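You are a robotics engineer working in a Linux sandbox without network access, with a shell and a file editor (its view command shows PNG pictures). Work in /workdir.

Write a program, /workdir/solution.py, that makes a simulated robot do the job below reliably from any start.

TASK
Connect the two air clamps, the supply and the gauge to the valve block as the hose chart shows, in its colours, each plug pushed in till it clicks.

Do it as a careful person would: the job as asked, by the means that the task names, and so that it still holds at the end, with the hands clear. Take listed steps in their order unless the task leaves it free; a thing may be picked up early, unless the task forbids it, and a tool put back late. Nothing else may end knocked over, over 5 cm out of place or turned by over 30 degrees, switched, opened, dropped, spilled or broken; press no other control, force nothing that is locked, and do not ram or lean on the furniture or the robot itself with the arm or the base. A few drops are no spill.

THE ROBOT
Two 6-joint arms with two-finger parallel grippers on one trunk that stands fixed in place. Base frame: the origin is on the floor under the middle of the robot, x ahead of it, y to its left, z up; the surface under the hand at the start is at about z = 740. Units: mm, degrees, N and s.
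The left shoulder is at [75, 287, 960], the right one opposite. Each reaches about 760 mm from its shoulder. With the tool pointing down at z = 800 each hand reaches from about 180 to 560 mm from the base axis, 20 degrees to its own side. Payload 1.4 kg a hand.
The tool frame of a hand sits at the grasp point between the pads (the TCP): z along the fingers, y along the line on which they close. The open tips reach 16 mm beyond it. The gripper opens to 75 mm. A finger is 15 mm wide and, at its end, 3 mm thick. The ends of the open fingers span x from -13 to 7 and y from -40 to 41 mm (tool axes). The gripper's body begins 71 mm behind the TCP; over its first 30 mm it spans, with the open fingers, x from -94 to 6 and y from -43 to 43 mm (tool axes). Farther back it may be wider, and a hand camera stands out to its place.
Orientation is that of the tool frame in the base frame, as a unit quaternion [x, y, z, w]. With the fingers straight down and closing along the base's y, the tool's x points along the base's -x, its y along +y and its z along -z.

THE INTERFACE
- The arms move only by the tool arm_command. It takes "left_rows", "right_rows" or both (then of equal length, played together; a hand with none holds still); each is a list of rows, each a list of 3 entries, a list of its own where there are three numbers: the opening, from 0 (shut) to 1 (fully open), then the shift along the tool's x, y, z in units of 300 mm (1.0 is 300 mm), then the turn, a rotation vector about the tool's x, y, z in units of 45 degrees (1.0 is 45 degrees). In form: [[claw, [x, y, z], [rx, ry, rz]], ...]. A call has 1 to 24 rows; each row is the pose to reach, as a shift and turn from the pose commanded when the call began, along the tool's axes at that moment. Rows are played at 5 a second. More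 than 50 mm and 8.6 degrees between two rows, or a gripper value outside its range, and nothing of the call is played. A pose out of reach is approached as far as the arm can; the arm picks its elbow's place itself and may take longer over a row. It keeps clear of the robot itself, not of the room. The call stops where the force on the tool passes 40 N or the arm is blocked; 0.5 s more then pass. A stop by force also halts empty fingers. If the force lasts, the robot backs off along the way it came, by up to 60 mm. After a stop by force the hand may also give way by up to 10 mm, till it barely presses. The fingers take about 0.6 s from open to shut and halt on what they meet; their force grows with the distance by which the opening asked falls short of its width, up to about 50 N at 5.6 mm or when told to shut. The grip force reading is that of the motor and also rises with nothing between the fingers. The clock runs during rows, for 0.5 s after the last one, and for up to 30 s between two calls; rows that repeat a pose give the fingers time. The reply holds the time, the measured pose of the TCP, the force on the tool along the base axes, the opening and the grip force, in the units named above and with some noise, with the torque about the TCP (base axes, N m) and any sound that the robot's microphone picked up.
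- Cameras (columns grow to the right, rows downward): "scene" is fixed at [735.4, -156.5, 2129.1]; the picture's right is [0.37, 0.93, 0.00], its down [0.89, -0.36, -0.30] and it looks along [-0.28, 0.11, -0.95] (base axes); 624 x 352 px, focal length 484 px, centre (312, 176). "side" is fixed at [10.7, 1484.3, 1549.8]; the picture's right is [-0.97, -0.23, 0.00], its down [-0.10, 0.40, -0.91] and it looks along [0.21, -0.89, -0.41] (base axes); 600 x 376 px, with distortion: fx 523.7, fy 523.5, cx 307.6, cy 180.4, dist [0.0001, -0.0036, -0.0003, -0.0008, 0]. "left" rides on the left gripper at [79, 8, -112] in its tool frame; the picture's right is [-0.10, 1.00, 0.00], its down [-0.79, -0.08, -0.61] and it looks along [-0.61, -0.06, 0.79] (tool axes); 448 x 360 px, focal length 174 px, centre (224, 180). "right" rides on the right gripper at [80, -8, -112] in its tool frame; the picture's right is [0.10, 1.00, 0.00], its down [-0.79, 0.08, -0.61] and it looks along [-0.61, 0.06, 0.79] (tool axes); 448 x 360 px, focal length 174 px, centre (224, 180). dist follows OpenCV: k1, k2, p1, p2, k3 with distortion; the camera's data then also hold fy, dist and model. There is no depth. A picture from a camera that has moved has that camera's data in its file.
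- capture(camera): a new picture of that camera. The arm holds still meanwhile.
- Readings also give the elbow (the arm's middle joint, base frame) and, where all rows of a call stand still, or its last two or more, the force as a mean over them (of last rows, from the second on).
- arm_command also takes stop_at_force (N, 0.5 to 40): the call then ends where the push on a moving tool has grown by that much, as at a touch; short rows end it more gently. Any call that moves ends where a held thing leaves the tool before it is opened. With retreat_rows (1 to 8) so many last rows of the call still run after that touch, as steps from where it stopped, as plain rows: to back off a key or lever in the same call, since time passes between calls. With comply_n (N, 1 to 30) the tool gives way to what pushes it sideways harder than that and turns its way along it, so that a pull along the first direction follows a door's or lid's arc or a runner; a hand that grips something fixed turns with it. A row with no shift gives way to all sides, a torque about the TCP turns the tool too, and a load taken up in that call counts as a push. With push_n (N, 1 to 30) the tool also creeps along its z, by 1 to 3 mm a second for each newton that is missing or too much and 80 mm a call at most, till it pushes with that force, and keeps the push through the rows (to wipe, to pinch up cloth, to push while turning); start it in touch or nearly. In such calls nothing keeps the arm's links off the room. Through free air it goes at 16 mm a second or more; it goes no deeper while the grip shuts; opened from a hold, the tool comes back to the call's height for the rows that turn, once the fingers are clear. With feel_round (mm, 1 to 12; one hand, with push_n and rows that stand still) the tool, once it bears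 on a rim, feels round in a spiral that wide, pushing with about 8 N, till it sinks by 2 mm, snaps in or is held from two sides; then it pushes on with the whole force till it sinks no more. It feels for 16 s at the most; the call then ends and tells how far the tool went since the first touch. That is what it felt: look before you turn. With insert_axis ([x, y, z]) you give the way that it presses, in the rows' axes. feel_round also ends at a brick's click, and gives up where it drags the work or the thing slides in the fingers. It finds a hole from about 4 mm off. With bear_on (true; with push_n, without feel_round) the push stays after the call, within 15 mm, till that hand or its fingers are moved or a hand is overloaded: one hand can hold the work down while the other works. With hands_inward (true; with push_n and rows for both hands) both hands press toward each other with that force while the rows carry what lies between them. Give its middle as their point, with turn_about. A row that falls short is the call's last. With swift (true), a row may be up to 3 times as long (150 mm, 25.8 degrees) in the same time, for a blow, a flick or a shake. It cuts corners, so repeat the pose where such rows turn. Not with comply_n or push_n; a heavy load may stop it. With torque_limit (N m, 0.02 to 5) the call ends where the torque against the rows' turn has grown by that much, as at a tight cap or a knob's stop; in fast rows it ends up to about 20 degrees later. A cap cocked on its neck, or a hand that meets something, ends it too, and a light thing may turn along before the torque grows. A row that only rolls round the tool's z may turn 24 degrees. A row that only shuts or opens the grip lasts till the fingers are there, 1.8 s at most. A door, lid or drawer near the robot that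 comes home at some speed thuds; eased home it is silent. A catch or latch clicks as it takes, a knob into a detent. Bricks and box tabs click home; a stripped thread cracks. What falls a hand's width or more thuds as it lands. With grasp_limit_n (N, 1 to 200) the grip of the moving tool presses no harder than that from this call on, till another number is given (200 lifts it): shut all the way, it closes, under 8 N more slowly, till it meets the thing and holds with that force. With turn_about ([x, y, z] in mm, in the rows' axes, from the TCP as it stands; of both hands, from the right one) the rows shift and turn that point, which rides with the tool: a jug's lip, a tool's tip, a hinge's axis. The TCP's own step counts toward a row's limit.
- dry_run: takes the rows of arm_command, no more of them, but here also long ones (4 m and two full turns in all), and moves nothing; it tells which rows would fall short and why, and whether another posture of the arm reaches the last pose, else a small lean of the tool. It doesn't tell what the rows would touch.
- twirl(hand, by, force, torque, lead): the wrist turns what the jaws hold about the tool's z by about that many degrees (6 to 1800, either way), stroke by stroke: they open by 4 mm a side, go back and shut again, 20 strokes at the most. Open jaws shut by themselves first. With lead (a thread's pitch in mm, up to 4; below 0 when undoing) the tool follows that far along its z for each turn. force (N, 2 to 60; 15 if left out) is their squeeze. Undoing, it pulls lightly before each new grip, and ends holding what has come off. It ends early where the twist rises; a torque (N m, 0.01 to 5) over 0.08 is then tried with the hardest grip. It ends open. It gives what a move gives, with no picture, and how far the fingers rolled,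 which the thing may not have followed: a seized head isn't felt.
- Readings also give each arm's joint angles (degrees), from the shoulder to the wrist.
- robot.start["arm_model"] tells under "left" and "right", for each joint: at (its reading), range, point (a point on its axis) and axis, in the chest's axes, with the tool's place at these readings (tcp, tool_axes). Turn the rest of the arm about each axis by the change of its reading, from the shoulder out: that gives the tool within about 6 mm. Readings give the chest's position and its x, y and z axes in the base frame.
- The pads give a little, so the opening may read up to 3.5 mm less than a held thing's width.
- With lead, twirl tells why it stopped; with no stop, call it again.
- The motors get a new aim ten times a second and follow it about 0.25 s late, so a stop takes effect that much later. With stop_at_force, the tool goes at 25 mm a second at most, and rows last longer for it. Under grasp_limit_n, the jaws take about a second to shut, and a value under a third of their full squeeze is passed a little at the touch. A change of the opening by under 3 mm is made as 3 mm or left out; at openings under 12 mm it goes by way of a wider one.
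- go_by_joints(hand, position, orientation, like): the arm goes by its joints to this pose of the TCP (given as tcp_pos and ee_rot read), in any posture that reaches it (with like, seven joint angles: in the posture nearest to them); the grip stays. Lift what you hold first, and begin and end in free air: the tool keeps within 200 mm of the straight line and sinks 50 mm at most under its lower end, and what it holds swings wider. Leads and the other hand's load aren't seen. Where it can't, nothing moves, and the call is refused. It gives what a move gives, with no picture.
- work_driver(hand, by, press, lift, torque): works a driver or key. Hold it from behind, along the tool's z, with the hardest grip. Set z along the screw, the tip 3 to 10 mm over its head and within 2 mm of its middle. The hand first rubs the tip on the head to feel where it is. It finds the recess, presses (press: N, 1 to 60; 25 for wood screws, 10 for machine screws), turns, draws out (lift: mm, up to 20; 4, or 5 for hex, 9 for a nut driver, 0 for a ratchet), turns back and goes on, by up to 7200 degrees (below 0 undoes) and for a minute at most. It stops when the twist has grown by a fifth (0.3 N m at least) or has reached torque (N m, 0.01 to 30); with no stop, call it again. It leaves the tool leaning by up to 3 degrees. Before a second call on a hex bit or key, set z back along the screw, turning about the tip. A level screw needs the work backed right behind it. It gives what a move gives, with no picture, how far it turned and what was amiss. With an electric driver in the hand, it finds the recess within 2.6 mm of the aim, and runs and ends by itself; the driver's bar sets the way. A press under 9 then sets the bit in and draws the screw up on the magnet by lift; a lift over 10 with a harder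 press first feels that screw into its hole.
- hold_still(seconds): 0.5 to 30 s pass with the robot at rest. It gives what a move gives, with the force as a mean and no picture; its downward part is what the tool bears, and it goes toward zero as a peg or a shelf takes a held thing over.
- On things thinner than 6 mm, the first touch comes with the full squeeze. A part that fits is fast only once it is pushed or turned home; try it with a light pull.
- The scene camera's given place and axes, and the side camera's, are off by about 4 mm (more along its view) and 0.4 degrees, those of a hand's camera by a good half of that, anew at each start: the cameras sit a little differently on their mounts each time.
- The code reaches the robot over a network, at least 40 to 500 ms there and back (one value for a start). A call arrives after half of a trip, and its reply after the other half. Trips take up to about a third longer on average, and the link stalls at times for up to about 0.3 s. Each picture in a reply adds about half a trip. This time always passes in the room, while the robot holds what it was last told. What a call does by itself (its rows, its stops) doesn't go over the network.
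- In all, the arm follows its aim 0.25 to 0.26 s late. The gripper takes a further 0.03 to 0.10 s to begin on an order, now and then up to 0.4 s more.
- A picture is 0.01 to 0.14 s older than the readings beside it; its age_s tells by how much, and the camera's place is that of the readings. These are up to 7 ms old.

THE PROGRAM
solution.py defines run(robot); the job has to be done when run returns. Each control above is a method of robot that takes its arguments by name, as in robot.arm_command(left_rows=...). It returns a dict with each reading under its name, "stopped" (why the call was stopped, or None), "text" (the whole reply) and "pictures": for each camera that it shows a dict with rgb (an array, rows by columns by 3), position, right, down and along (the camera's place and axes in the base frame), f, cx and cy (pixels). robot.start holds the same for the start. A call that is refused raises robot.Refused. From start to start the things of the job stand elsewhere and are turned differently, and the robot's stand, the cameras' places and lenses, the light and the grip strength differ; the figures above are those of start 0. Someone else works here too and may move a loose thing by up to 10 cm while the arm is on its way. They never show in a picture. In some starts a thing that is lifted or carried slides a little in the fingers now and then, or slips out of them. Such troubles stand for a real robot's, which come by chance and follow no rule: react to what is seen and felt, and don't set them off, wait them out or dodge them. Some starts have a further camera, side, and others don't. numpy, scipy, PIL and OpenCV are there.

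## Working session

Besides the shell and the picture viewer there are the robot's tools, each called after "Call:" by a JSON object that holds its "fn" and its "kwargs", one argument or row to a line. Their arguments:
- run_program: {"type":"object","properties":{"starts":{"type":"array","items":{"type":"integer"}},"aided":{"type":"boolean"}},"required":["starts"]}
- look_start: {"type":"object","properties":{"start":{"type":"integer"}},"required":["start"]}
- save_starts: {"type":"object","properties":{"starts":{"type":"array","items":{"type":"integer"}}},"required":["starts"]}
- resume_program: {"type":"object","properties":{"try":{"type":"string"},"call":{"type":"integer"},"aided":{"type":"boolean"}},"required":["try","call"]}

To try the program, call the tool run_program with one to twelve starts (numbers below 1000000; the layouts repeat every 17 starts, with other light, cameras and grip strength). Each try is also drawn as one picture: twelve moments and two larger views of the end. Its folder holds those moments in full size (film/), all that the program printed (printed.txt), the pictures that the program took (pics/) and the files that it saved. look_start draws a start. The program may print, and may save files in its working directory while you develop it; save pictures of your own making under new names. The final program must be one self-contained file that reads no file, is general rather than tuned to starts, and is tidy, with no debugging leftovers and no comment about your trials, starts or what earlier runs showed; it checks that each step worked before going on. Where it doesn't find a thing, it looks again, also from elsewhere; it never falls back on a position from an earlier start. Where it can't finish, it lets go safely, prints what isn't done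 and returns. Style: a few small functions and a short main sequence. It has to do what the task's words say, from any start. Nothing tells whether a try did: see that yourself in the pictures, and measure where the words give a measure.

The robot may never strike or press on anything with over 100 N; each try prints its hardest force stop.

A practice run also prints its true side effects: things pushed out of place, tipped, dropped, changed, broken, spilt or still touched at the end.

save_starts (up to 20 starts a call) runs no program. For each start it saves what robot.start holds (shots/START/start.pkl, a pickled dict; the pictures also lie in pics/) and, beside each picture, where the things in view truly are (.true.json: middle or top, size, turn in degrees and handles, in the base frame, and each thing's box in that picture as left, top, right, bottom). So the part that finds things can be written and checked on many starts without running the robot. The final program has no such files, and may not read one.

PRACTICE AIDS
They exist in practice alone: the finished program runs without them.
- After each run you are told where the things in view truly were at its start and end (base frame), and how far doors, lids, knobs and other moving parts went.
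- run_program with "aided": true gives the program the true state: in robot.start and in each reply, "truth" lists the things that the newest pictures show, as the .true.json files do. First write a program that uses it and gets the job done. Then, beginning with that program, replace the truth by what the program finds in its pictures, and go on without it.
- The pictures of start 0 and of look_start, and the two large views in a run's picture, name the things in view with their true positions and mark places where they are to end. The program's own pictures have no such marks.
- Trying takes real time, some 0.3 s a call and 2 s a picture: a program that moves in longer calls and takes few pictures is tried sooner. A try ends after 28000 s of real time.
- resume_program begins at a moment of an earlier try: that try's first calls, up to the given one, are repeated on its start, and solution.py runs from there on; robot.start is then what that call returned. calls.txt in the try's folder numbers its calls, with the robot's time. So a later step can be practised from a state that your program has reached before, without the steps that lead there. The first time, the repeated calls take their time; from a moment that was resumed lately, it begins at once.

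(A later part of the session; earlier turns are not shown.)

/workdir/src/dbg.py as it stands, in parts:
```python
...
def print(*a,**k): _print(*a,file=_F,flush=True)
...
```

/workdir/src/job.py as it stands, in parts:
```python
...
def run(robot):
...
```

```bash
cd /workdir && cat > t23.py <<'E'
import glob,re,numpy as np,sys
PY=np.array([346,242,198,110,66,22,-22,-66,-110,-198,-242,-346.0])
rows=[]
for f in sorted(glob.glob('runs/05[3-9]_*/dbg.txt')+glob.glob('runs/06*_*/dbg.txt')+glob.glob('runs/053_*/printed.txt')):
    cur=None
    for l in open(f):
        if 'SURVEY' in l: fill=set(map(int,re.findall(r'\d+',re.search(r'pic \d+ \[(.*)\]',l).group(1))));pic=l.split()[4]
        elif m:=re.search(r'(CONNECT|SHIFT) (\w+) \[\s*(-?\d+)\s+(-?\d+)\] y(-?\d+)',l): cur=[int(m[3]),int(m[4]),int(m[5]),'RAISED' in l,'',''];
        elif cur and 'again None' in l: cur[4]='LOST'
        elif cur and (m:=re.search(r'aside \[\s*(-?[\d.]+)\s+(-?[\d.]+)',l)): cur[4]=f'a({float(m[1]):.0f},{float(m[2]):.0f})'
        elif cur and 'pop' in l: cur[5]='POP'
        elif cur and (m:=re.search(r'pick \((-?\d+), [\d.]+\) (\w+)',l)):
            x,y,yaw,raised,a,pop=cur;al=int(m[1]);cur=None
            if raised or not fill or x<-45 or '054_start24' in f or '056_start45' in f or '053_start6' in f: continue
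            g=al-8-22;gx,gy=x+g*np.cos(np.radians(yaw)),y+g*np.sin(np.radians(yaw))
            d=gy-PY[list(fill)];d=d[abs(d).argmin()]
            if abs(d)<36: rows.append((al,abs(d),f'{al} ({x},{y},{yaw}) fing x{gx:.0f} d{d:.0f} {a} {m[2][0]} {pop}{f.split("/")[1][1:].replace("_start","/")}'))
out=[r[2] for r in sorted(rows)]
for i in range(0,len(out),2): print(' | '.join(out[i:i+2]))
E
python3 t23.py; cat > t24.py <<'E'
import glob,re,sys,subprocess,collections
C=collections.defaultdict(collections.Counter)
for d in sorted(glob.glob('runs/05[3-9]_*')+glob.glob('runs/06*_*')):
    if '055' in d: continue
    for l in subprocess.run(['python3','sm.py',d.split('/')[1]],capture_output=True,text=True).stdout.split('\n'):
        if ' C ' not in l or 'FAIL' in l or 'LODGED' in l or 'SABOTAGE lay' in l: continue
        k=('raised' if 'RAISED' in l else 'flat',(re.search(r'tilt (\d+)',l) or [0,'30'])[1])
        n=l.count('-1N');C[k][('NO' if re.search(r'NO',l) and 'SABOTAGE' not in l else 'OK')+str(min(n,3))]+=1
for k in C: print(k,sorted(C[k].items()))
E
python3 t24.py
```

```text
-64 (-11,-223,-19) fing x-100 d6 a(-45,-33) T 56/35 | -64 (2,260,33) fing x-77 d11 a(-55,18) F 56/34
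-64 (-8,249,23) fing x-95 d14 a(-50,15) T 53/0 | -64 (9,268,32) fing x-71 d20 a(-65,21) F 56/34
-64 (10,268,30) fing x-71 d-21 LOST F 56/34 | -42 (-21,264,17) fing x-90 d1 a(-35,12) T 56/38
-42 (-9,-231,-22) fing x-76 d-6 a(-50,-33) F 56/35 | -42 (-16,-250,-13) fing x-86 d8 a(-35,-12) T 56/34
-42 (9,268,31) fing x-53 d-11 LOST F 56/34 | -42 (9,268,33) fing x-51 d-13 LOST F 56/34
-42 (-19,-222,-7) fing x-90 d-15 a(-40,-36) T 54/32 | -42 (-8,-29,8) fing x-79 d-17 a(-50,27) F 53/16
-42 (-18,-27,17) fing x-87 d18 a(-40,21) T 56/35 | -20 (9,268,32) fing x-33 d-0 a(-65,21) F 56/34
-20 (9,268,32) fing x-33 d-0 a(-65,21) F 56/34 | -20 (-16,-250,-13) fing x-65 d3 a(-40,-12) F 56/34
-20 (5,265,35) fing x-36 d-6 a(-60,18) F 56/34 | -20 (-20,264,18) fing x-68 d7 a(-40,12) F 56/38
-20 (-17,-29,2) fing x-67 d-9 a(-45,27) F 56/35 | -20 (-26,-219,-5) fing x-76 d-17 a(-35,-39) F 54/32
0 (-15,-249,-14) fing x-44 d0 a(-45,-15) F 56/34 | 0 (-16,248,10) fing x-46 d1 a(-45,15) F 53/0
0 (-15,-250,-13) fing x-44 d-1 a(-45,-15) F 56/34 | 0 (0,256,35) fing x-25 d-3 a(-55,18) F 56/34
0 (-30,-212,-21) fing x-58 d-3 a(-30,-42) F 56/35 | 0 (-27,-212,-18) fing x-56 d-5 a(-30,-42) F 56/35
0 (6,264,34) fing x-19 d5 a(-60,18) F 56/34 | 0 (9,266,28) fing x-17 d10 a(-65,21) F 56/34
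0 (9,267,30) fing x-17 d10 a(-65,21) F 56/34 | 0 (-15,-219,-21) fing x-43 d-10 a(-45,-33) F 56/35
0 (8,266,27) fing x-19 d10 a(-65,21) F 56/34 | 0 (9,267,29) fing x-17 d10 a(-65,21) F 56/34
0 (-22,218,17) fing x-51 d11 a(-35,36) F 56/34 | 0 (9,268,29) fing x-17 d11 a(-65,21) F 56/34
0 (-27,219,18) fing x-56 d12 a(-30,36) F 56/34 | 0 (-12,-221,-22) fing x-40 d-12 a(-45,-36) F 56/35
0 (-21,265,19) fing x-49 d13 a(-35,12) F 56/38 | 0 (-34,221,19) fing x-62 d13 a(-25,33) F 56/34
0 (-23,220,16) fing x-52 d14 a(-35,36) F 56/34 | 0 (-33,222,19) fing x-61 d14 a(-25,36) F 56/34
0 (-32,-216,-7) fing x-62 d-14 a(-30,-39) F 54/32 | 0 (-33,223,20) fing x-61 d15 a(-25,33) F 56/34
0 (-29,222,17) fing x-58 d15 a(-30,36) F 56/34 | 0 (-7,-23,29) fing x-33 d-16 a(-60,18) F 56/35
0 (-31,223,18) fing x-60 d16 a(-25,33) F 56/34 | 0 (-20,222,16) fing x-49 d16 a(-35,36) F 56/34
0 (-18,223,17) fing x-47 d16 a(-40,36) F 56/34 | 0 (-24,223,17) fing x-53 d16 a(-35,36) F 56/34
0 (-10,222,15) fing x-39 d16 a(-50,33) F 56/34 | 0 (-16,-227,-25) fing x-43 d-16 a(-40,-33) F POP56/35
0 (-19,-223,-9) fing x-49 d-20 a(-40,-36) F 54/32 | 0 (-19,-272,-17) fing x-48 d-21 a(-40,-12) T 56/35
0 (-34,-174,3) fing x-64 d22 a(-25,9) T 56/35
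('flat', '30') [('NO0', 11), ('NO1', 2), ('NO2', 2), ('NO3', 1), ('OK0', 295), ('OK1', 29), ('OK2', 4)]
('raised', '30') [('NO0', 3), ('OK0', 2)]
('flat', '38') [('OK0', 6), ('OK1', 3)]
('flat', '22') [('NO0', 1), ('OK0', 3)]
('raised', '38') [('NO0', 1), ('NO3', 1)]
```

```bash
cd /workdir && for d in runs/056_*; do python3 sm.py $(basename $d) | grep -E "tilt 38" | grep -v FAIL | sed "s|^|$(basename $d | cut -c10-) |; s/<holds 1 False> //g; s/ s0\.[0-9]*//" | cut -c1-290; done; sed -i 's/x<-45 or/not int(sys.argv[1])<=x<int(sys.argv[2]) or/; s/abs(d)<36/abs(d)<24/' t23.py; python3 t23.py -72 -45
```

```text
38 [154] L p29 t215 C blue [-118 183] y-13 -> 5 tilt 38 t(6.2,-0.3,-1.2) 13N:11.6 *35N:21.6 OKo
40 [380] R p70 t662 C red [-73 59] y65 d-13 RAISED786 -> 6 tilt 38 t(8.1,-1.1,-0.4) t(8.5,-0.2,-4.1) 13N:7.9 -1N:-24.7 h t(8.9,1.5,2.4) t(14.1,2.3,3.0) t(19.8,6.1,3.5) 13N:25.4 -1N:-8.2 h t(5.7,0.3,-0.7) 13N:19.8 -1N:-13.6 h t(8.4,-2.4,0.3) t(8.8,-2.6,-0.0) 13N:19.8 -1N:-13.7 h t(9.7,-0.5,
40 [458] R p80 t829 C red [-73 -50] y41 -> 6 tilt 38 t(4.5,-2.2,-2.3) 13N:4.6 -1N:-28.2 h t(5.9,1.1,-0.6) 13N:10.2 *35N:20.2 OKo
40 [496] R p86 t906 C blue [-67 -147] y3 -> 7 tilt 38 t(0.5,1.1,-5.2) 13N:0.5 -1N:-30.8 h h h h t(1.4,0.5,0.3) 13N:6.4 *35N:16.9 OKo
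41 [351] L p56 t543 C yellow [-31 352] y30 -> 3 tilt 38 t(3.1,0.9,-2.8) 13N:10.6 35N:12.7 *35N:22.4 OK
41 [429] R p69 t676 C red [-88 -46] y44 -> 6 tilt 38 pick+ h <SABOTAGE lay 6> NO<laid red [-80 -46] y43 s0.89> o
41 [458] R p74 t723 C red [-73 -53] y40 -> 6 tilt 38 t(3.4,-1.7,-2.8) 13N:10.2 *35N:30.0 OKo
41 [489] R p79 t775 C blue [-123 -140] y21 -> 7 tilt 38 t(1.5,-0.3,-6.6) 13N:8.4 *35N:19.7 OKo
43 [99] L p21 t163 C blue [-133 154] y24 -> 5 tilt 38 t(4.7,0.2,-0.8) 13N:10.4 *35N:20.5 OKo
45 [475] R p88 t722 C red [-65 57] y63 RAISED788 -> 6 tilt 38 pick+ h h0 NO<laid red [-80 -46] y43 s0.68> o
45 [505] R p94 t774 <LODGED 0 [-5.3 0.1 -0.7] 0.9454545454545454> C red [-74 -46] y41 -> 6 tilt 38 t(3.5,0.9,-0.5) 13N:8.6 *35N:18.6 OKo
50 [150] L p32 t220 C blue [-130 74] y-47 -> 5 tilt 38 pick+ h h t(8.3,0.4,-0.2) t(10.1,-0.3,-1.1) 13N:11.5 -1N:-19.4 h h t(7.4,1.0,-0.4) t(9.2,-0.1,-1.1) 13N:13.4 *35N:25.2 OK
0 (-72,-264,-29) fing x-98 d-7  T 54/32 | 0 (-65,-278,-55) fing x-82 d-11 a(0,-6) T 56/40
0 (-71,-243,-37) fing x-95 d17 a(10,33) T 56/37 | 0 (-51,277,31) fing x-77 d20 a(0,0) T 56/38
0 (-49,-230,-23) fing x-77 d-20 a(0,0) T 56/35 | 0 (-59,-288,-59) fing x-74 d-20 a(0,0) T 54/23
```

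```bash
cd /workdir && grep -E "RAISED.*tilt|held|again" runs/056_start40/dbg.txt | awk '/RAISED.*-> 6/{f=1} f' | head -10 | cut -c1-120; for s in 056_start45 054_start23 054_start26 056_start49; do grep -E "CONNECT|held|again|pick " runs/$s/dbg.txt | grep -A5 -E "CONNECT.*RAISED7[0-9]+ -> [68]" | grep -vE "^--" | cut -c1-110 | head -6; done
```

```text
[383] CONNECT red [-73  59] y65 d-13 s0.67 RAISED786 -> 6 tilt 38
[386]    again red [-75  61] y67 d-15 s0.67 RAISED786 pic 73
[396]   held [11.3 -0.3 -9.0] [ 0.1  8.9  1.5] w 13.7 ports [7, 8, 9] pic 74
[405]   held [11.2 -0.1 -9.0] [ 0.1  9.4  1.3] w 13.7 ports [7, 8, 9] pic 75
[415]   held [11.1 -0.5 -8.5] [ 0.1  7.7  0.9] w 13.7 ports [7, 8, 9] pic 76
[423]   held [11.5 -0.4 -9.3] [ 0.1  9.2  1.2] w 13.7 ports [7, 8, 9] pic 77
[432]   held [12.7  1.0 -8.3] [ 0.1  7.8  1.6] w 13.7 ports [7, 8, 9] pic 78
[441]   held [11.0 -0.5 -8.6] [ 0.1  7.3  1.2] w 13.7 ports [7, 8, 9] pic 79
[464]    again red [-73 -48] y41 d3 s0.87 pic 83
[474]   held [ 13.8  -0.8 -11.3] [ 0.1  8.4  1.1] w 13.7 ports [6, 7, 8, 9] pic 84
[478] CONNECT red [-65  57] y63 d-8 s0.68 RAISED788 -> 6 tilt 38
[481]    again red [-67  57] y65 d-9 s0.68 RAISED790 pic 91
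[486]   pick (0, 38.0) True [-73.8  41.5 797.5] [ 4.3 -6.8 64.3] w13.6 t743
[490]   held [15.8  0.3 -9.1] [ 0.1 -5.6  1.8] w 13.6 ports [7, 8, 9] pic 92
[493]   held None w 13.6 ports [6, 8, 9] pic 93
[508] CONNECT red [-74 -46] y41 d2 s0.78 -> 6 tilt 38
[308] CONNECT red [-67  56] y65 d-7 s0.69 RAISED790 -> 6 tilt 30
[311]    again red [-71  54] y67 d-7 s0.69 RAISED792 pic 63
[319]   pick (0, 30.0) True [-72.2  43.6 816.1] [ 0.2 -1.8 66.2] w13.6 t521
[323]   held [18.7  1.3 -9.1] [  0.0 -11.5   1.8] w 13.6 ports [7, 8, 9] pic 64
[326]   held None w 13.6 ports [6, 8, 9] pic 65
[338] CONNECT red [-58 -34] y41 d2 s0.82 -> 6 tilt 30
[347] CONNECT red [-74  60] y67 d-9 s0.79 RAISED782 -> 6 tilt 30
[350]    again red [-74  60] y68 d-9 s0.79 RAISED783 pic 66
[355]   pick (0, 30.0) True [-79.5  46.3 792.7] [-0.0 -0.0 67.9] w13.7 t613
[359]   held None w 13.7 ports [7, 8, 9] pic 67
[370] CONNECT red [-96 -18] y51 d4 s0.86 -> 6 tilt 30
[373]    again red [-96 -17] y52 d6 s0.86 pic 71
[596] CONNECT white [-114 -221] y27 d-13 s0.92 RAISED771 -> 8 tilt 30
[599]    again white [-114 -221] y28 d-9 s0.92 RAISED770 pic 105
[604]   pick (0, 30.0) True [-128.0 -227.0  779.6] [-0.0  0.5 28.2] w13.3 t976
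[608]   held None w 13.3 ports [] pic 106
[624] CONNECT white [ -76 -262] y-4 d1 s0.94 -> 11 tilt 30
[627]    again white [ -76 -262] y-4 d1 s0.94 pic 110
```

```bash
cd /workdir && wc -l src/*.py && cat src/core.py
```

```text
  316 src/core.py
  100 src/dbg.py
   22 src/e1.py
   19 src/e10.py
   42 src/e11.py
    9 src/e12.py
   15 src/e2.py
   40 src/e3.py
   20 src/e4.py
   31 src/e5.py
   20 src/e6.py
   19 src/e7.py
   22 src/e8.py
   25 src/e9.py
  387 src/job.py
  227 src/plan.py
  200 src/plug.py
    4 src/r1.py
   19 src/sab.py
 1537 total
import functools
import itertools
import re
from dataclasses import dataclass, replace

import cv2
import numpy as np
from scipy import ndimage as ndi
from scipy.optimize import least_squares
from scipy.spatial.transform import Rotation as Rot

TABLE_Z, PORT_Z = 740.0, 785.3
PORT_Y = np.array([346, 242, 198, 110, 66, 22, -22, -66, -110, -198, -242, -346.0])
PORTS = np.array([[0, y, PORT_Z] for y in PORT_Y])
PORT_NAMES = ["SUPPLY OUT", "A HOLD", "A FREE", *(f"valve {k}" for k in range(1, 7)), "B HOLD", "B FREE", "GAUGE IN"]
CHART = [("red", 2, 4), ("blue", 1, 5), ("yellow", 0, 3), ("red", 6, 10), ("blue", 7, 9), ("white", 8, 11)]
NOSE, SLEEVE, SLEEVE_R, FERRULE, FERRULE_R, HOSE_R, HOSE_LENGTH = 28.0, 14.0, 7.5, 24.0, 4.75, 3.0, 375.0
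COLOUR = {port: colour for colour, *ports in CHART for port in ports}
OTHER_END = {port: sum(ports) - port for _, *ports in CHART for port in ports}
SPAN = np.array([PORT_Y[OTHER_END[port]] - y for port, y in enumerate(PORT_Y)])
STAGES = [{10}, {1, 5}, {2, 4}, {0, 3}, {6}, {7, 9}, {8, 11}]
STAGE = {port: k for k, ports in enumerate(STAGES) for port in ports}
TILT, WRIST_BEND, REST_Z = 30.0, 79.0, TABLE_Z + SLEEVE_R
OPEN_GAP, LIGHT_GAP, SHUT_GAP = 26.0, 14.0, 2.0
GRIP = np.array([-14, 0, 10.0])
ROUNDS, STEPS = 3, 16
AHEAD, LEFT, UP = np.eye(3)
norm = np.linalg.norm


def turn(vector):
    return Rot.from_rotvec(vector, degrees=True).as_matrix()


def turn_of(matrix):
    return Rot.from_matrix(matrix).as_rotvec(degrees=True)


def grid(*axes):
    return np.stack(np.meshgrid(*axes, indexing="ij"), -1).reshape(-1, len(axes))


def tool_axes(yaw, tilt):
    """Fingers down, leaning forward by tilt, heading yaw."""
    return turn([0, 0, yaw]) @ turn([0, 180 - tilt, 0])


class View:
    """A colour-balanced picture and the pose of its camera."""

    def __init__(self, picture):
        rgb = picture["rgb"].astype(np.float32)
        total = rgb.sum(2) + 1
        grey = (np.ptp(rgb, axis=2) < 0.12 * total) & (total > 90) & (total < 600)
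        self.rgb = rgb / (3 * np.median(rgb[grey] / total[grey, None], axis=0))
        self.place = np.array(picture["position"], float)
        self.axes = np.array([picture["right"], picture["down"], picture["along"]], float).T
        self.f = picture["f"]
        self.centre = np.array([picture["cx"], picture["cy"]]) - 0.5

    def project(self, points):
        local = (np.asarray(points) - self.place) @ self.axes
        return local[..., :2] / np.maximum(local[..., 2:], 1) * self.f + self.centre

    def at_height(self, pixels, z):
        flat = (np.asarray(pixels, float) - self.centre) / self.f
        rays = flat @ self.axes[:, :2].T + self.axes[:, 2]
        return self.place + rays * (z - self.place[2]) / np.minimum(rays[..., 2:], -0.01)


def find_bores(view):
    """Pixel centres of dark spots that are ringed by brass."""
    r, g, b = cv2.GaussianBlur(view.rgb, (0, 0), 0.6).transpose(2, 0, 1)
    brass = np.clip(np.minimum(r - b, 3 * (g - b)) * (r > 0.98 * g) / (r + 15), 0, 0.55)

    def around(image, radius):
        image = cv2.GaussianBlur(image, (0, 0), radius / 6)
        shifts = [np.float32([[1, 0, radius * np.cos(a)], [0, 1, radius * np.sin(a)]])
                  for a in np.arange(12) * np.pi / 6]
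        return np.sort([cv2.warpAffine(image, s, image.shape[::-1]) for s in shifts], axis=0)

    radii = (3, 3.8, 4.8, 6, 7.5, 9.5)
    scores = np.array([around(brass, k)[1] * np.clip(
        1 - cv2.GaussianBlur(r, (0, 0), k / 5) / (around(r, k)[2] + 1), 0, 1) for k in radii])
    best, bores = scores.max(0), []
    for v, u in zip(*np.nonzero((best == ndi.maximum_filter(best, 9)) & (best > 0.07))):
        radius = radii[scores[:, v, u].argmax()]
        k = int(1.2 * radius) + 1
        if min(u, v) < k or u + k >= r.shape[1] or v + k >= r.shape[0]:
            continue
        vs, us = np.mgrid[v - k:v + k + 1, u - k:u + k + 1]
        patch, centre = view.rgb[vs, us, 0], np.array([u, v], float)
        for _ in range(4):
            d = np.hypot(us - centre[0], vs - centre[1]) / radius
            ring, dark = np.median(patch[abs(d - 1) < 0.2]), patch[d < 0.5].min()
            weight = np.clip(0.8 * ring + 0.2 * dark - patch, 0, 0.6 * abs(ring - dark))
            weight = weight * np.clip((0.8 - d) * radius + 0.5, 0, 1) + 1e-6
            centre = np.array([(weight * us).sum(), (weight * vs).sum()]) / weight.sum()
        bores.append(centre)
    return np.array(bores).reshape(-1, 2)


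def match_row(bores):
    """Pairs (port, pixel) if the bores show the row's spacing unmistakably."""
    bores = bores[np.argsort(-bores[:, 0])]
    found = set()
    for picks in itertools.combinations(range(len(bores)), 3):
        if min(np.diff(picks)) < 2 or picks[2] - picks[0] < len(bores) - 4:
            continue
        (u0, v0), _, (u2, v2) = bores[list(picks)]
        us = bores[list(picks), 0]
        for ports in itertools.combinations(range(len(PORT_Y)), 3):
            y = PORT_Y[list(ports)]
            a, b, c = np.linalg.lstsq(np.c_[y, np.ones(3), -us * y], us, rcond=None)[0]
            u = (a * PORT_Y + b) / (c * PORT_Y + 1)
            gaps = norm(np.c_[u, v0 + (u - u0) * (v2 - v0) / (u2 - u0)][:, None] - bores, axis=2)
            if abs(c) < 1.5e-3:
                found.add(tuple((k, gaps[k].argmin()) for k in np.nonzero(gaps.min(1) < 1.2)[0]))
    ranked = sorted(found, key=len, reverse=True)
    if not ranked or len(ranked[0]) < 7:
        return []
    if any(len(k) >= len(ranked[0]) and not set(k) & set(ranked[0]) for k in ranked):
        return []
    return [(port, bores[i]) for port, i in ranked[0]]


class Row:
    """Kalman estimate of the row of ports (x, y, yaw) and of the errors in both arms' readings.

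    An arm's errors are six joint offsets, a shift of the tool, and a slack that changes as it moves.
    """

    ARM_SIGMA = np.array([0.7, 1.2, 1.5, 3, 1.2, 2.5, 5, 4, 5, 1.3, 1.3, 1.3, 0.3, 0.6, 0.3])

    def __init__(self):
        self.state = np.r_[500.0, np.zeros(32)]
        self.cov = np.diag(np.r_[200, 200, 6, self.ARM_SIGMA, self.ARM_SIGMA] ** 2)
        self.filled = set()

    def forget_slack(self, own, travel):
        keep, slack = np.exp(-travel / 150), np.arange(own.stop - 6, own.stop)
        self.state[slack] *= keep
        self.cov[slack] *= keep
        self.cov[:, slack] *= keep
        self.cov[slack, slack] += (1 - keep ** 2) * self.ARM_SIGMA[-6:] ** 2

    def update(self, predict, pairs):
        """Takes in the pairs (port, pixel) that agree with predict(state) and returns their ports."""
        whiten = np.linalg.inv(np.linalg.cholesky(self.cov))
        while pairs:
            ports, pixels = [k for k, _ in pairs], np.array([pixel for _, pixel in pairs])
            fit = least_squares(lambda x: np.r_[whiten @ (x - self.state), (predict(x)[ports] - pixels).ravel() / 0.25],
                                self.state, method="lm")
            miss = norm(fit.fun[len(fit.x):].reshape(-1, 2), axis=1)
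            if miss.max() < 2.5 and norm(fit.fun[:len(fit.x)]) < 6:
                self.state, self.cov = fit.x, np.linalg.inv(fit.jac.T @ fit.jac)
                return ports
            del pairs[miss.argmax()]
        return []


class Arm:
    """One soft-jointed arm. Its poses are true ones in the row's frame, unless they are called read."""

    STIFFNESS = np.array([80, 80, 80, 10, 10, 10.0])
    FRICTION, BACKLASH = np.array([0.4, 1.3, 1.0]), 0.35
    WIDE, NARROW = np.array([[0.72, 1.8, 1.45, 1.35, 1.3, 1.0], [0.2, 0.85, 0.6, 0.6, 0.5, 0.4]])

    def __init__(self, robot, side, row):
        self.robot, self.side, self.row, self.reply = robot, side, row, robot.start
        self.sign, self.own = (1, slice(3, 18)) if side == "left" else (-1, slice(18, 33))
        model = robot.start["arm_model"][side]
        self.used = np.any(model["axis"], axis=1)
        self.joints = [np.array(model[key])[self.used] for key in ("axis", "point", "at")]
        self.tool = np.array(model["tcp"]), np.array(model["tool_axes"]).T
        self.gap, self.oriented, self.clicked, self.sides = OPEN_GAP, False, False, np.zeros(3)
        self.take(robot.start)
        self.aim = self.looked = self.reading

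    def take(self, reply):
        self.reply, self.angles = reply, np.array(reply[f"{self.side}_joint angles"])[self.used]
        self.reading = np.array(reply[f"{self.side}_tcp_pos"]), Rot.from_quat(reply[f"{self.side}_ee_rot"]).as_matrix()
        self.width = reply[f"{self.side}_finger_gap"]
        self.jacobian = self.chain(self.angles)[2]

    def chain(self, angles):
        """Read tool place, tool axes and Jacobian (per degree) at these joint angles."""
        R, t, lines = np.eye(3), np.zeros(3), []
        for axis, point, at, angle in zip(*self.joints, angles):
            axis, point = R @ axis, R @ point + t
            step = turn(axis * (angle - at))
            R, t = step @ R, step @ (t - point) + point
            lines.append((axis, point))
        tcp = R @ self.tool[0] + t
        jacobian = np.array([np.r_[np.radians(np.cross(axis, tcp - point)), axis] for axis, point in lines]).T
        return tcp + self.reply["chest position"], R @ self.tool[1], jacobian

    def correction(self, state):
        """The shift and the turn that take the read pose of the tool to the true one."""
        (p, R), own, back = self.reading, state[self.own], turn(-state[2] * UP)
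        error = self.jacobian @ own[:6] + np.r_[R @ own[6:9], 0, 0, 0] + own[9:]
        return back @ (p + error[:3] - np.r_[state[:2], 0]), back @ turn(error[3:]), back

    def pose(self):
        p, twist, _ = self.correction(self.row.state)
        return p, twist @ self.reading[1]

    def as_read(self, p, R):
        here, twist, back = self.correction(self.row.state)
        return self.reading[0] + (p - here) @ back, twist.T @ R

    def rows(self, poses):
        p, R = self.aim
        return {f"{self.side}_rows": [[self.gap / 75, list(R.T @ (q - p) / 300), list(turn_of(R.T @ S) / 45)] for q, S in poses]}

    def reaches(self, *poses):
        return not re.search(r"row \d+:", self.robot.dry_run(**self.rows([self.as_read(*pose) for pose in poses]))["text"])

    def look(self):
        """Takes a picture, refines the estimate by the bores in it and corrects its pose."""
        return self.register(self.robot.capture(camera=self.side)["pictures"][self.side])

    def register(self, picture):
        view, row, (tcp, R) = View(picture), self.row, self.reading
        place, axes = view.place, view.axes
        row.forget_slack(self.own, 20 + norm(tcp - self.looked[0]) + 3 * norm(turn_of(R @ self.looked[1].T)))
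        self.looked = tcp, R

        def predict(state):
            p, twist, _ = self.correction(state)
            view.place, view.axes = p + twist @ (place - tcp), twist @ axes
            return view.project(PORTS)

        bores, pairs = find_bores(view), []
        if not self.oriented:
            pairs = match_row(bores)
        elif len(bores):
            gaps = norm(predict(row.state)[:, None] - bores, axis=2)
            depth = (PORTS - view.place) @ view.axes[:, 2]
            pairs = [(k, bores[gaps[k].argmin()]) for k in range(len(gaps))
                     if depth[k] > 50 and gaps[k].min() * depth[k] / view.f < (4 if k in row.filled else 14)]
        view.ports = row.update(predict, pairs)
        row.filled -= set(view.ports)
        self.oriented |= len(view.ports) > 5
        predict(row.state)
        view.tool, view.gap = self.pose(), self.width
        return view

    def play(self, poses, stride=42):
        """Plays read poses in as many rows and calls as it takes. Tells whether it got through."""
        steps, (p0, R0) = [], self.aim
        for p, R in poses:
            twist = turn_of(R @ R0.T)
            n = int(1 + max(norm(p - p0) / stride, norm(twist) / 8.4))
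            steps += [(p0 + (p - p0) * k / n, turn(twist * k / n) @ R0) for k in range(1, n + 1)]
            p0, R0 = p, R
        for part in np.array_split(np.arange(len(steps)), (len(steps) + 23) // 24):
            self.take(self.robot.arm_command(**self.rows(steps[part[0]:part[-1] + 1])))
            halted = self.reply["stopped"] or "out of reach" in self.reply["text"]
            self.aim = self.reading if halted else steps[part[-1]]
            self.clicked |= bool(re.search(r"heard:.*(snap|click)", self.reply["text"]))
            if halted:
                return False
        return True

    def move(self, *poses, stride=42):
        """Goes through the poses and comes to rest."""
        return self.play([self.as_read(*pose) for pose in poses + poses[-1:]], stride)

    def bent(self, pose, offset):
        """A read pose near the present one, with the joints turned on by these offsets."""
        (p, R), (tcp, axes, _), (q, S, _) = pose, self.chain(self.angles), self.chain(self.angles + offset)
        return p + q - tcp, S @ axes.T @ R

    def strain(self, places, R, offsets, forces=0.0):
        """Plays one row for each place. On top, the joints are told these offsets and, for the held plug to push
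        ahead with these forces, as much more as they bend under them."""
        J, ahead = self.jacobian, turn(self.row.state[2] * UP)[:, 0]
        give = np.degrees(np.degrees(J[:3].T @ ahead) + J[3:].T @ np.cross(-GRIP, ahead)) / self.STIFFNESS / 1000
        offsets = offsets + np.multiply.outer(forces, give)
        return self.play([self.bent(self.as_read(place, R), offset) for place, offset in zip(places, offsets)], 49)

    def creep(self, tip, goal):
        """Brings a point of the tool to a near goal by the three big joints, allowing for their friction and backlash."""
        (p, R), J = self.pose(), self.jacobian[:, :3]
        levers = J[:3] + np.radians(np.cross(J[3:].T, self.reading[1] @ tip)).T
        steps = np.linalg.solve(levers, turn(self.row.state[2] * UP) @ (goal - p - R @ tip))
        sides = np.where(abs(steps) > [0.12, 0.3, 0.3], np.sign(steps), self.sides)
        idle = self.BACKLASH * (sides - self.sides) * [0.5, 0, 0]
        offsets = self.FRICTION * (sides - self.sides) + idle + np.outer([0.25, 0.5, 0.75, 1, 1], steps * (steps * sides > 0))
        self.row.state[self.own][9:12] -= J[:3] @ idle
        self.sides = sides
        self.play([self.bent(self.aim, np.r_[offset, 0, 0, 0]) for offset in offsets], 49)

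    def dither(self, count, swings):
        """Joint offsets that swing to and fro to loosen the friction (1 is wide, 0 narrow) and hardly move the tool aside."""
        signs, rows = grid([1], *[[1, -1]] * 5), np.arange(count)
        signs = signs[norm(signs * self.WIDE @ self.jacobian[1:3].T, axis=1).argmin()]
        sides = (-1) ** (rows // 2) * (rows < count - 1)
        return sides[:, None] * signs * (self.NARROW + np.multiply.outer(swings, self.WIDE - self.NARROW))

    def glide(self, places, counts, R, swings=(0.8, 0.3)):
        """Goes from place to place in so many rows each with a dying wobble, so that friction holds no joint back."""
        path = np.concatenate([np.linspace(p, q, n + 1)[1:] for p, q, n in zip(places, places[1:], counts)])
        self.strain(path, R, self.dither(len(path), np.interp(np.arange(len(path)) // 2, [0, (len(path) - 3) / 2], swings)))

    def wobble(self, p, R):
        """Settles at a pose. Later moves count from where the tool has come to rest, which makes up for the arm's sag."""
        self.glide([p, p], [19], R, (1, 0))
        self.sides = np.zeros(3)
        if norm(self.aim[0] - self.reading[0]) < 22:
            self.aim = self.reading

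    def grip(self, gap):
        self.gap = gap
        self.play([self.aim] * 2)
```

```bash
cd /workdir && cat src/plug.py
```

```text
@dataclass(eq=False)
class Plug:
    """A plug's colour, the middle of its sleeve, and its axes (x towards the nose)."""

    colour: str
    centre: np.ndarray
    axes: np.ndarray
    score: float = 1.0
    port: int = None
    mate: "Plug" = None

    def at(self, along, aside=0.0, up=0.0):
        return self.centre + np.stack(np.broadcast_arrays(along, aside, up), -1) @ self.axes.T

    @property
    def yaw(self):
        return np.degrees(np.arctan2(self.axes[1, 0], self.axes[0, 0]))

    @property
    def dip(self):
        return -np.degrees(np.arcsin(self.axes[2, 0]))

    @property
    def lowest(self):
        """How high its lowest point is over the table."""
        return self.at([NOSE - 1, SLEEVE, -SLEEVE], 0, [-4, -SLEEVE_R, -SLEEVE_R])[:, 2].min() - TABLE_Z

    @property
    def raised(self):
        return self.lowest > 15


def sample(image, pixels):
    return ndi.map_coordinates(image, np.moveaxis(pixels[..., ::-1], -1, 0), order=1)


@functools.lru_cache(16)
def tint(view, colour):
    """How strongly each pixel shows a hose colour."""
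    rgb = cv2.GaussianBlur(view.rgb, (0, 0), 0.5)
    r, g, b = rgb.transpose(2, 0, 1)
    if colour == "white":
        size = int(28 * view.f / max(view.place[2] - TABLE_Z, 120))
        return ndi.white_tophat(rgb.min(2), size)
    return {"red": r - g - abs(g - b), "blue": b - (r + g) / 2, "yellow": np.minimum(r, g) - b}[colour]


@functools.lru_cache(16)
def cover(view, colour):
    """The share of each pixel that a hose or sleeve of this colour covers."""
    image = tint(view, colour)
    floor = 0.55 * np.median(view.rgb[:150]) * (2 if colour in ("white", "yellow") else 1)
    return np.clip(image / np.maximum(0.8 * ndi.maximum_filter(image, 7), floor), 0, 1)


def in_sight(view, points):
    """Which points are in the picture and not behind the fingers."""
    (tcp, R), pixels = view.tool, view.project(points)
    eye, ends = (view.place - tcp) @ R, (points - tcp) @ R
    _, y, z = np.moveaxis(eye + (ends - eye) * (eye[0] / np.maximum(eye[0] - ends[..., :1], 1)), -1, 0)
    aside = abs(y) - view.gap / 2
    covered = (z < -45) | (z < 18) & (aside > -2) & (aside < 4 + 0.5 * (16 - z))
    return ~covered & (abs(pixels - view.centre) < view.centre - 1).all(-1)


def find_plugs(view, colour, spots, dip=0.0):
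    """Plugs that dip so at any of the spots: a thick sleeve, then a steel ferrule, then the hose."""
    image, steel = cover(view, colour), colour != "white"
    disc = grid([-3, 3], [-3, 3], [2])
    spots = spots[sample(image, view.project(spots[:, None] + disc)).min(1) > 0.55]
    headings = turn(np.outer(np.arange(-105, 106, 7.5), UP)) @ turn(dip * LEFT)
    along = headings[:, :, 0]
    aside = np.cross(along, (view.place - spots)[:, None])
    aside /= norm(aside, axis=2, keepdims=True)
    frames = np.stack([along + 0 * aside, aside, np.cross(aside, along)], 2)

    def seen(*axes):
        return sample(image, view.project(spots[:, None, None] + grid(*axes) @ frames)).mean(2)

    scores = (seen([-11, -6, 0, 6, 11], [-5, 0, 5], [6]) ** 2 * np.minimum(1, 0.2 + seen([-30, -36, -42], [0], [3]))
              * (1 - 0.6 * seen([-9, 0, 9], [-11, 11], [0])) * (1 - 0.6 * seen([-22, -28], [-7.5, 7.5], [0]))
              * (1 - 0.7 * seen([24, 34], [-6, 6], [2])) * (1 - 0.5 * seen([38], [0], [2]))
              * (1 - steel * seen([-21, -18], [-2, 2], [4.5])))
    plugs = []
    for k in np.argsort(-scores.max(1)):
        if scores[k].max() > 0.22 and all(norm(spots[k] - plug.centre) > 13 for plug in plugs):
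            plugs.append(Plug(colour, spots[k], headings[scores[k].argmax()], scores[k].max()))
    return plugs


def outline(eye, collar):
    """Points, tangents and inner points of the coloured outline, in the plug's own axes."""
    x = np.array([1.0, 0, 0])
    angles = np.arange(28) * np.pi / 14
    ring = np.c_[0 * angles, np.cos(angles), np.sin(angles)]
    parts = []
    for end in (-1, 1):
        points = end * SLEEVE * x + SLEEVE_R * ring
        facing = ((eye - points) * ring).sum(1) > 0
        keep = facing != (end * eye[0] > SLEEVE)
        parts.append((points[keep], np.cross(x, ring)[keep], 0 * points[keep]))
    middle, reach = np.arctan2(eye[2], eye[1]), np.hypot(eye[1], eye[2])
    for radius, places in ((SLEEVE_R, np.linspace(-12, 12, 9)), (HOSE_R, np.linspace(-40, -31, 4))):
        for sign in (-1, 1):
            angle = middle + sign * np.arccos(min(1, radius / reach))
            inner = np.outer(places, x)
            parts.append((inner + radius * np.array([0, np.cos(angle), np.sin(angle)]), 0 * inner + x, inner))
    points, tangents, inner = map(np.concatenate, zip(*parts))
    rays = points[:, None] + np.linspace(0.01, 0.4, 40)[:, None] * (eye - points)[:, None]
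    along, off = rays[..., 0], norm(rays[..., 1:], axis=2)
    hidden = ((along < -SLEEVE) & (along > -FERRULE - 10) & (off < FERRULE_R + 0.5)).any(1) & (points[:, 0] > -FERRULE)
    parts = [(points[~hidden], tangents[~hidden], inner[~hidden])]
    if collar and eye[0] < -3 * FERRULE:
        near = ring[ring @ eye > 0.6 * reach]
        parts.append((FERRULE_R * near - SLEEVE * x, np.cross(x, near), SLEEVE_R * near - SLEEVE * x))
    return tuple(map(np.concatenate, zip(*parts)))


def find_edges(view, plug, slip, span):
    """The plug's outline points and, up to span pixels from where they show, the edges, their normals and weights."""
    points, tangents, inner = outline((view.place - plug.centre) @ plug.axes, plug.colour != "white")
    pixels, ahead, inside = (view.project(plug.at(*q.T)) + slip for q in (points, points + tangents, inner))
    normals = (ahead - pixels)[:, ::-1] * [1, -1]
    normals *= (np.sign(((inside - pixels) * normals).sum(1)) / (norm(normals, axis=1) + 1e-9))[:, None]
    image, offsets = tint(view, plug.colour), np.arange(-span, span + 0.05, 0.1)
    line = pixels[:, None] + offsets[:, None] * normals[:, None]
    rise = sample(image, line + 0.7 * normals[:, None]) - sample(image, line - 0.7 * normals[:, None])
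    best, strength = (rise * np.exp(-0.4 * (offsets / span) ** 2)).argmax(1), rise.max(1)
    weight = np.clip(strength / (0.5 * max(np.percentile(strength, 70), 0.04 * np.ptp(image)) + 3), 0, 1)
    return points, line[np.arange(len(line)), best], normals, weight


def fit_plug(views, guess, sigma, spans=(5, 3, 2, 1.5), start=0.0, grounded=False):
    """Refines a plug on its outline (sigma: along, aside, up, dip, yaw); the score is the share of it seen.

    Blur may swell the outline, and views after the first may be off by a few pixels.
    A grounded plug is taken to touch the table, within sigma.
    """
    state = np.r_[start, np.zeros(3 + 2 * len(views))]

    def posed(state):
        plug = Plug(guess.colour, guess.at(*state[:3]), guess.axes @ turn([0, *state[3:5]]))
        return plug, np.r_[0, 0, state[6:]].reshape(-1, 2)

    def misses(state):
        plug, slips = posed(state)
        return np.concatenate([((view.project(plug.centre + points @ plug.axes.T) + slip - edges) * normals).sum(1)
                               for view, slip, (points, edges, normals, _) in zip(views, slips, found)]) + state[5]

    def residual(state):
        miss, prior = misses(state) / (0.25 * span), state[:6] / np.r_[sigma, 0.3]
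        if grounded:
            prior[2] = posed(state)[0].lowest / sigma[2]
        return np.r_[prior, state[6:] / 1.2, weights * np.sign(miss) * np.sqrt(np.log1p(miss ** 2))]

    for span in spans:
        plug, slips = posed(state)
        found = [find_edges(view, plug, slip, span) for view, slip in zip(views, slips)]
        weights = np.concatenate([weight for *_, weight in found])
        state = least_squares(residual, state, method="lm", xtol=1e-3, ftol=1e-3).x
    plug = posed(state)[0]
    plug.score = np.mean((abs(misses(state)) < 0.7) & (weights > 0.5))
    return plug


def trace_half(view, image, plug, steps=31, beam=300):
    """The likeliest ways from a plug to the middle of its hose, best first: paths, last headings and costs."""
    starts, bends = grid(np.arange(-4, 4.1, 1), np.arange(-12, 12.1, 4)), np.arange(-20, 20.1, 4)
    paths, yaws = plug.at(-FERRULE, starts[:, :1]), plug.yaw + 180 + starts[:, 1]
    costs, last = ((starts / [4, 12]) ** 2).sum(1), np.zeros(len(starts))
    stride, rise = HOSE_LENGTH / 2 / steps, paths[0, 0, 2] - TABLE_Z - HOSE_R
    for k in range(1, steps + 1):
        old, new = np.divmod(np.arange(len(paths) * len(bends)), len(bends))
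        costs = costs[old] + (bends[new] / 30) ** 2 + ((bends[new] - last[old]) / 16) ** 2
        yaws, last = yaws[old] + bends[new], bends[new]
        points = paths[old, -1] + stride * np.c_[np.cos(np.radians(yaws)), np.sin(np.radians(yaws)), 0 * yaws]
        points[:, 2] = TABLE_Z + HOSE_R + rise * np.exp(-(k * stride / 165) ** 2)
        costs += np.where(in_sight(view, points), 1 - sample(image, view.project(points)), 0.25)
        order = np.argsort(costs)
        cells = np.round(np.c_[points[order, :2] / 2, yaws[order] / 8]) @ [1e6, 1e3, 1]
        keep = order[np.sort(np.unique(cells, return_index=True)[1])[:beam]]
        paths = np.concatenate([paths[old[keep]], points[keep, None]], 1)
        yaws, last, costs = yaws[keep], last[keep], costs[keep]
    return paths, np.radians(yaws), costs


def link_costs(view, plugs):
    """For each two plugs of one colour, how badly a hose of the known length between them fits the picture."""
    image, halves, links = cover(view, plugs[0].colour), [], np.zeros((len(plugs), len(plugs)))
    for plug in plugs:
        paths, yaws, costs = trace_half(view, image, plug)
        halves.append((view.at_height(view.project(paths[:, -1]), TABLE_Z + HOSE_R) @ [1, 1j, 0], yaws, costs))
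    for i, j in itertools.combinations(range(len(plugs)), 2):
        (p, a, cost_p), (q, b, cost_q) = halves[i], halves[j]
        gap = (q - p[:, None]) * np.exp(-1j * a)[:, None]
        misfit = (gap.real / 7) ** 2 + (gap.imag / 4) ** 2 + (1 + np.cos(b - a[:, None])) / 0.04
        links[i, j] = links[j, i] = min(40, (cost_p[:, None] + cost_q + misfit).min())
    return links
```

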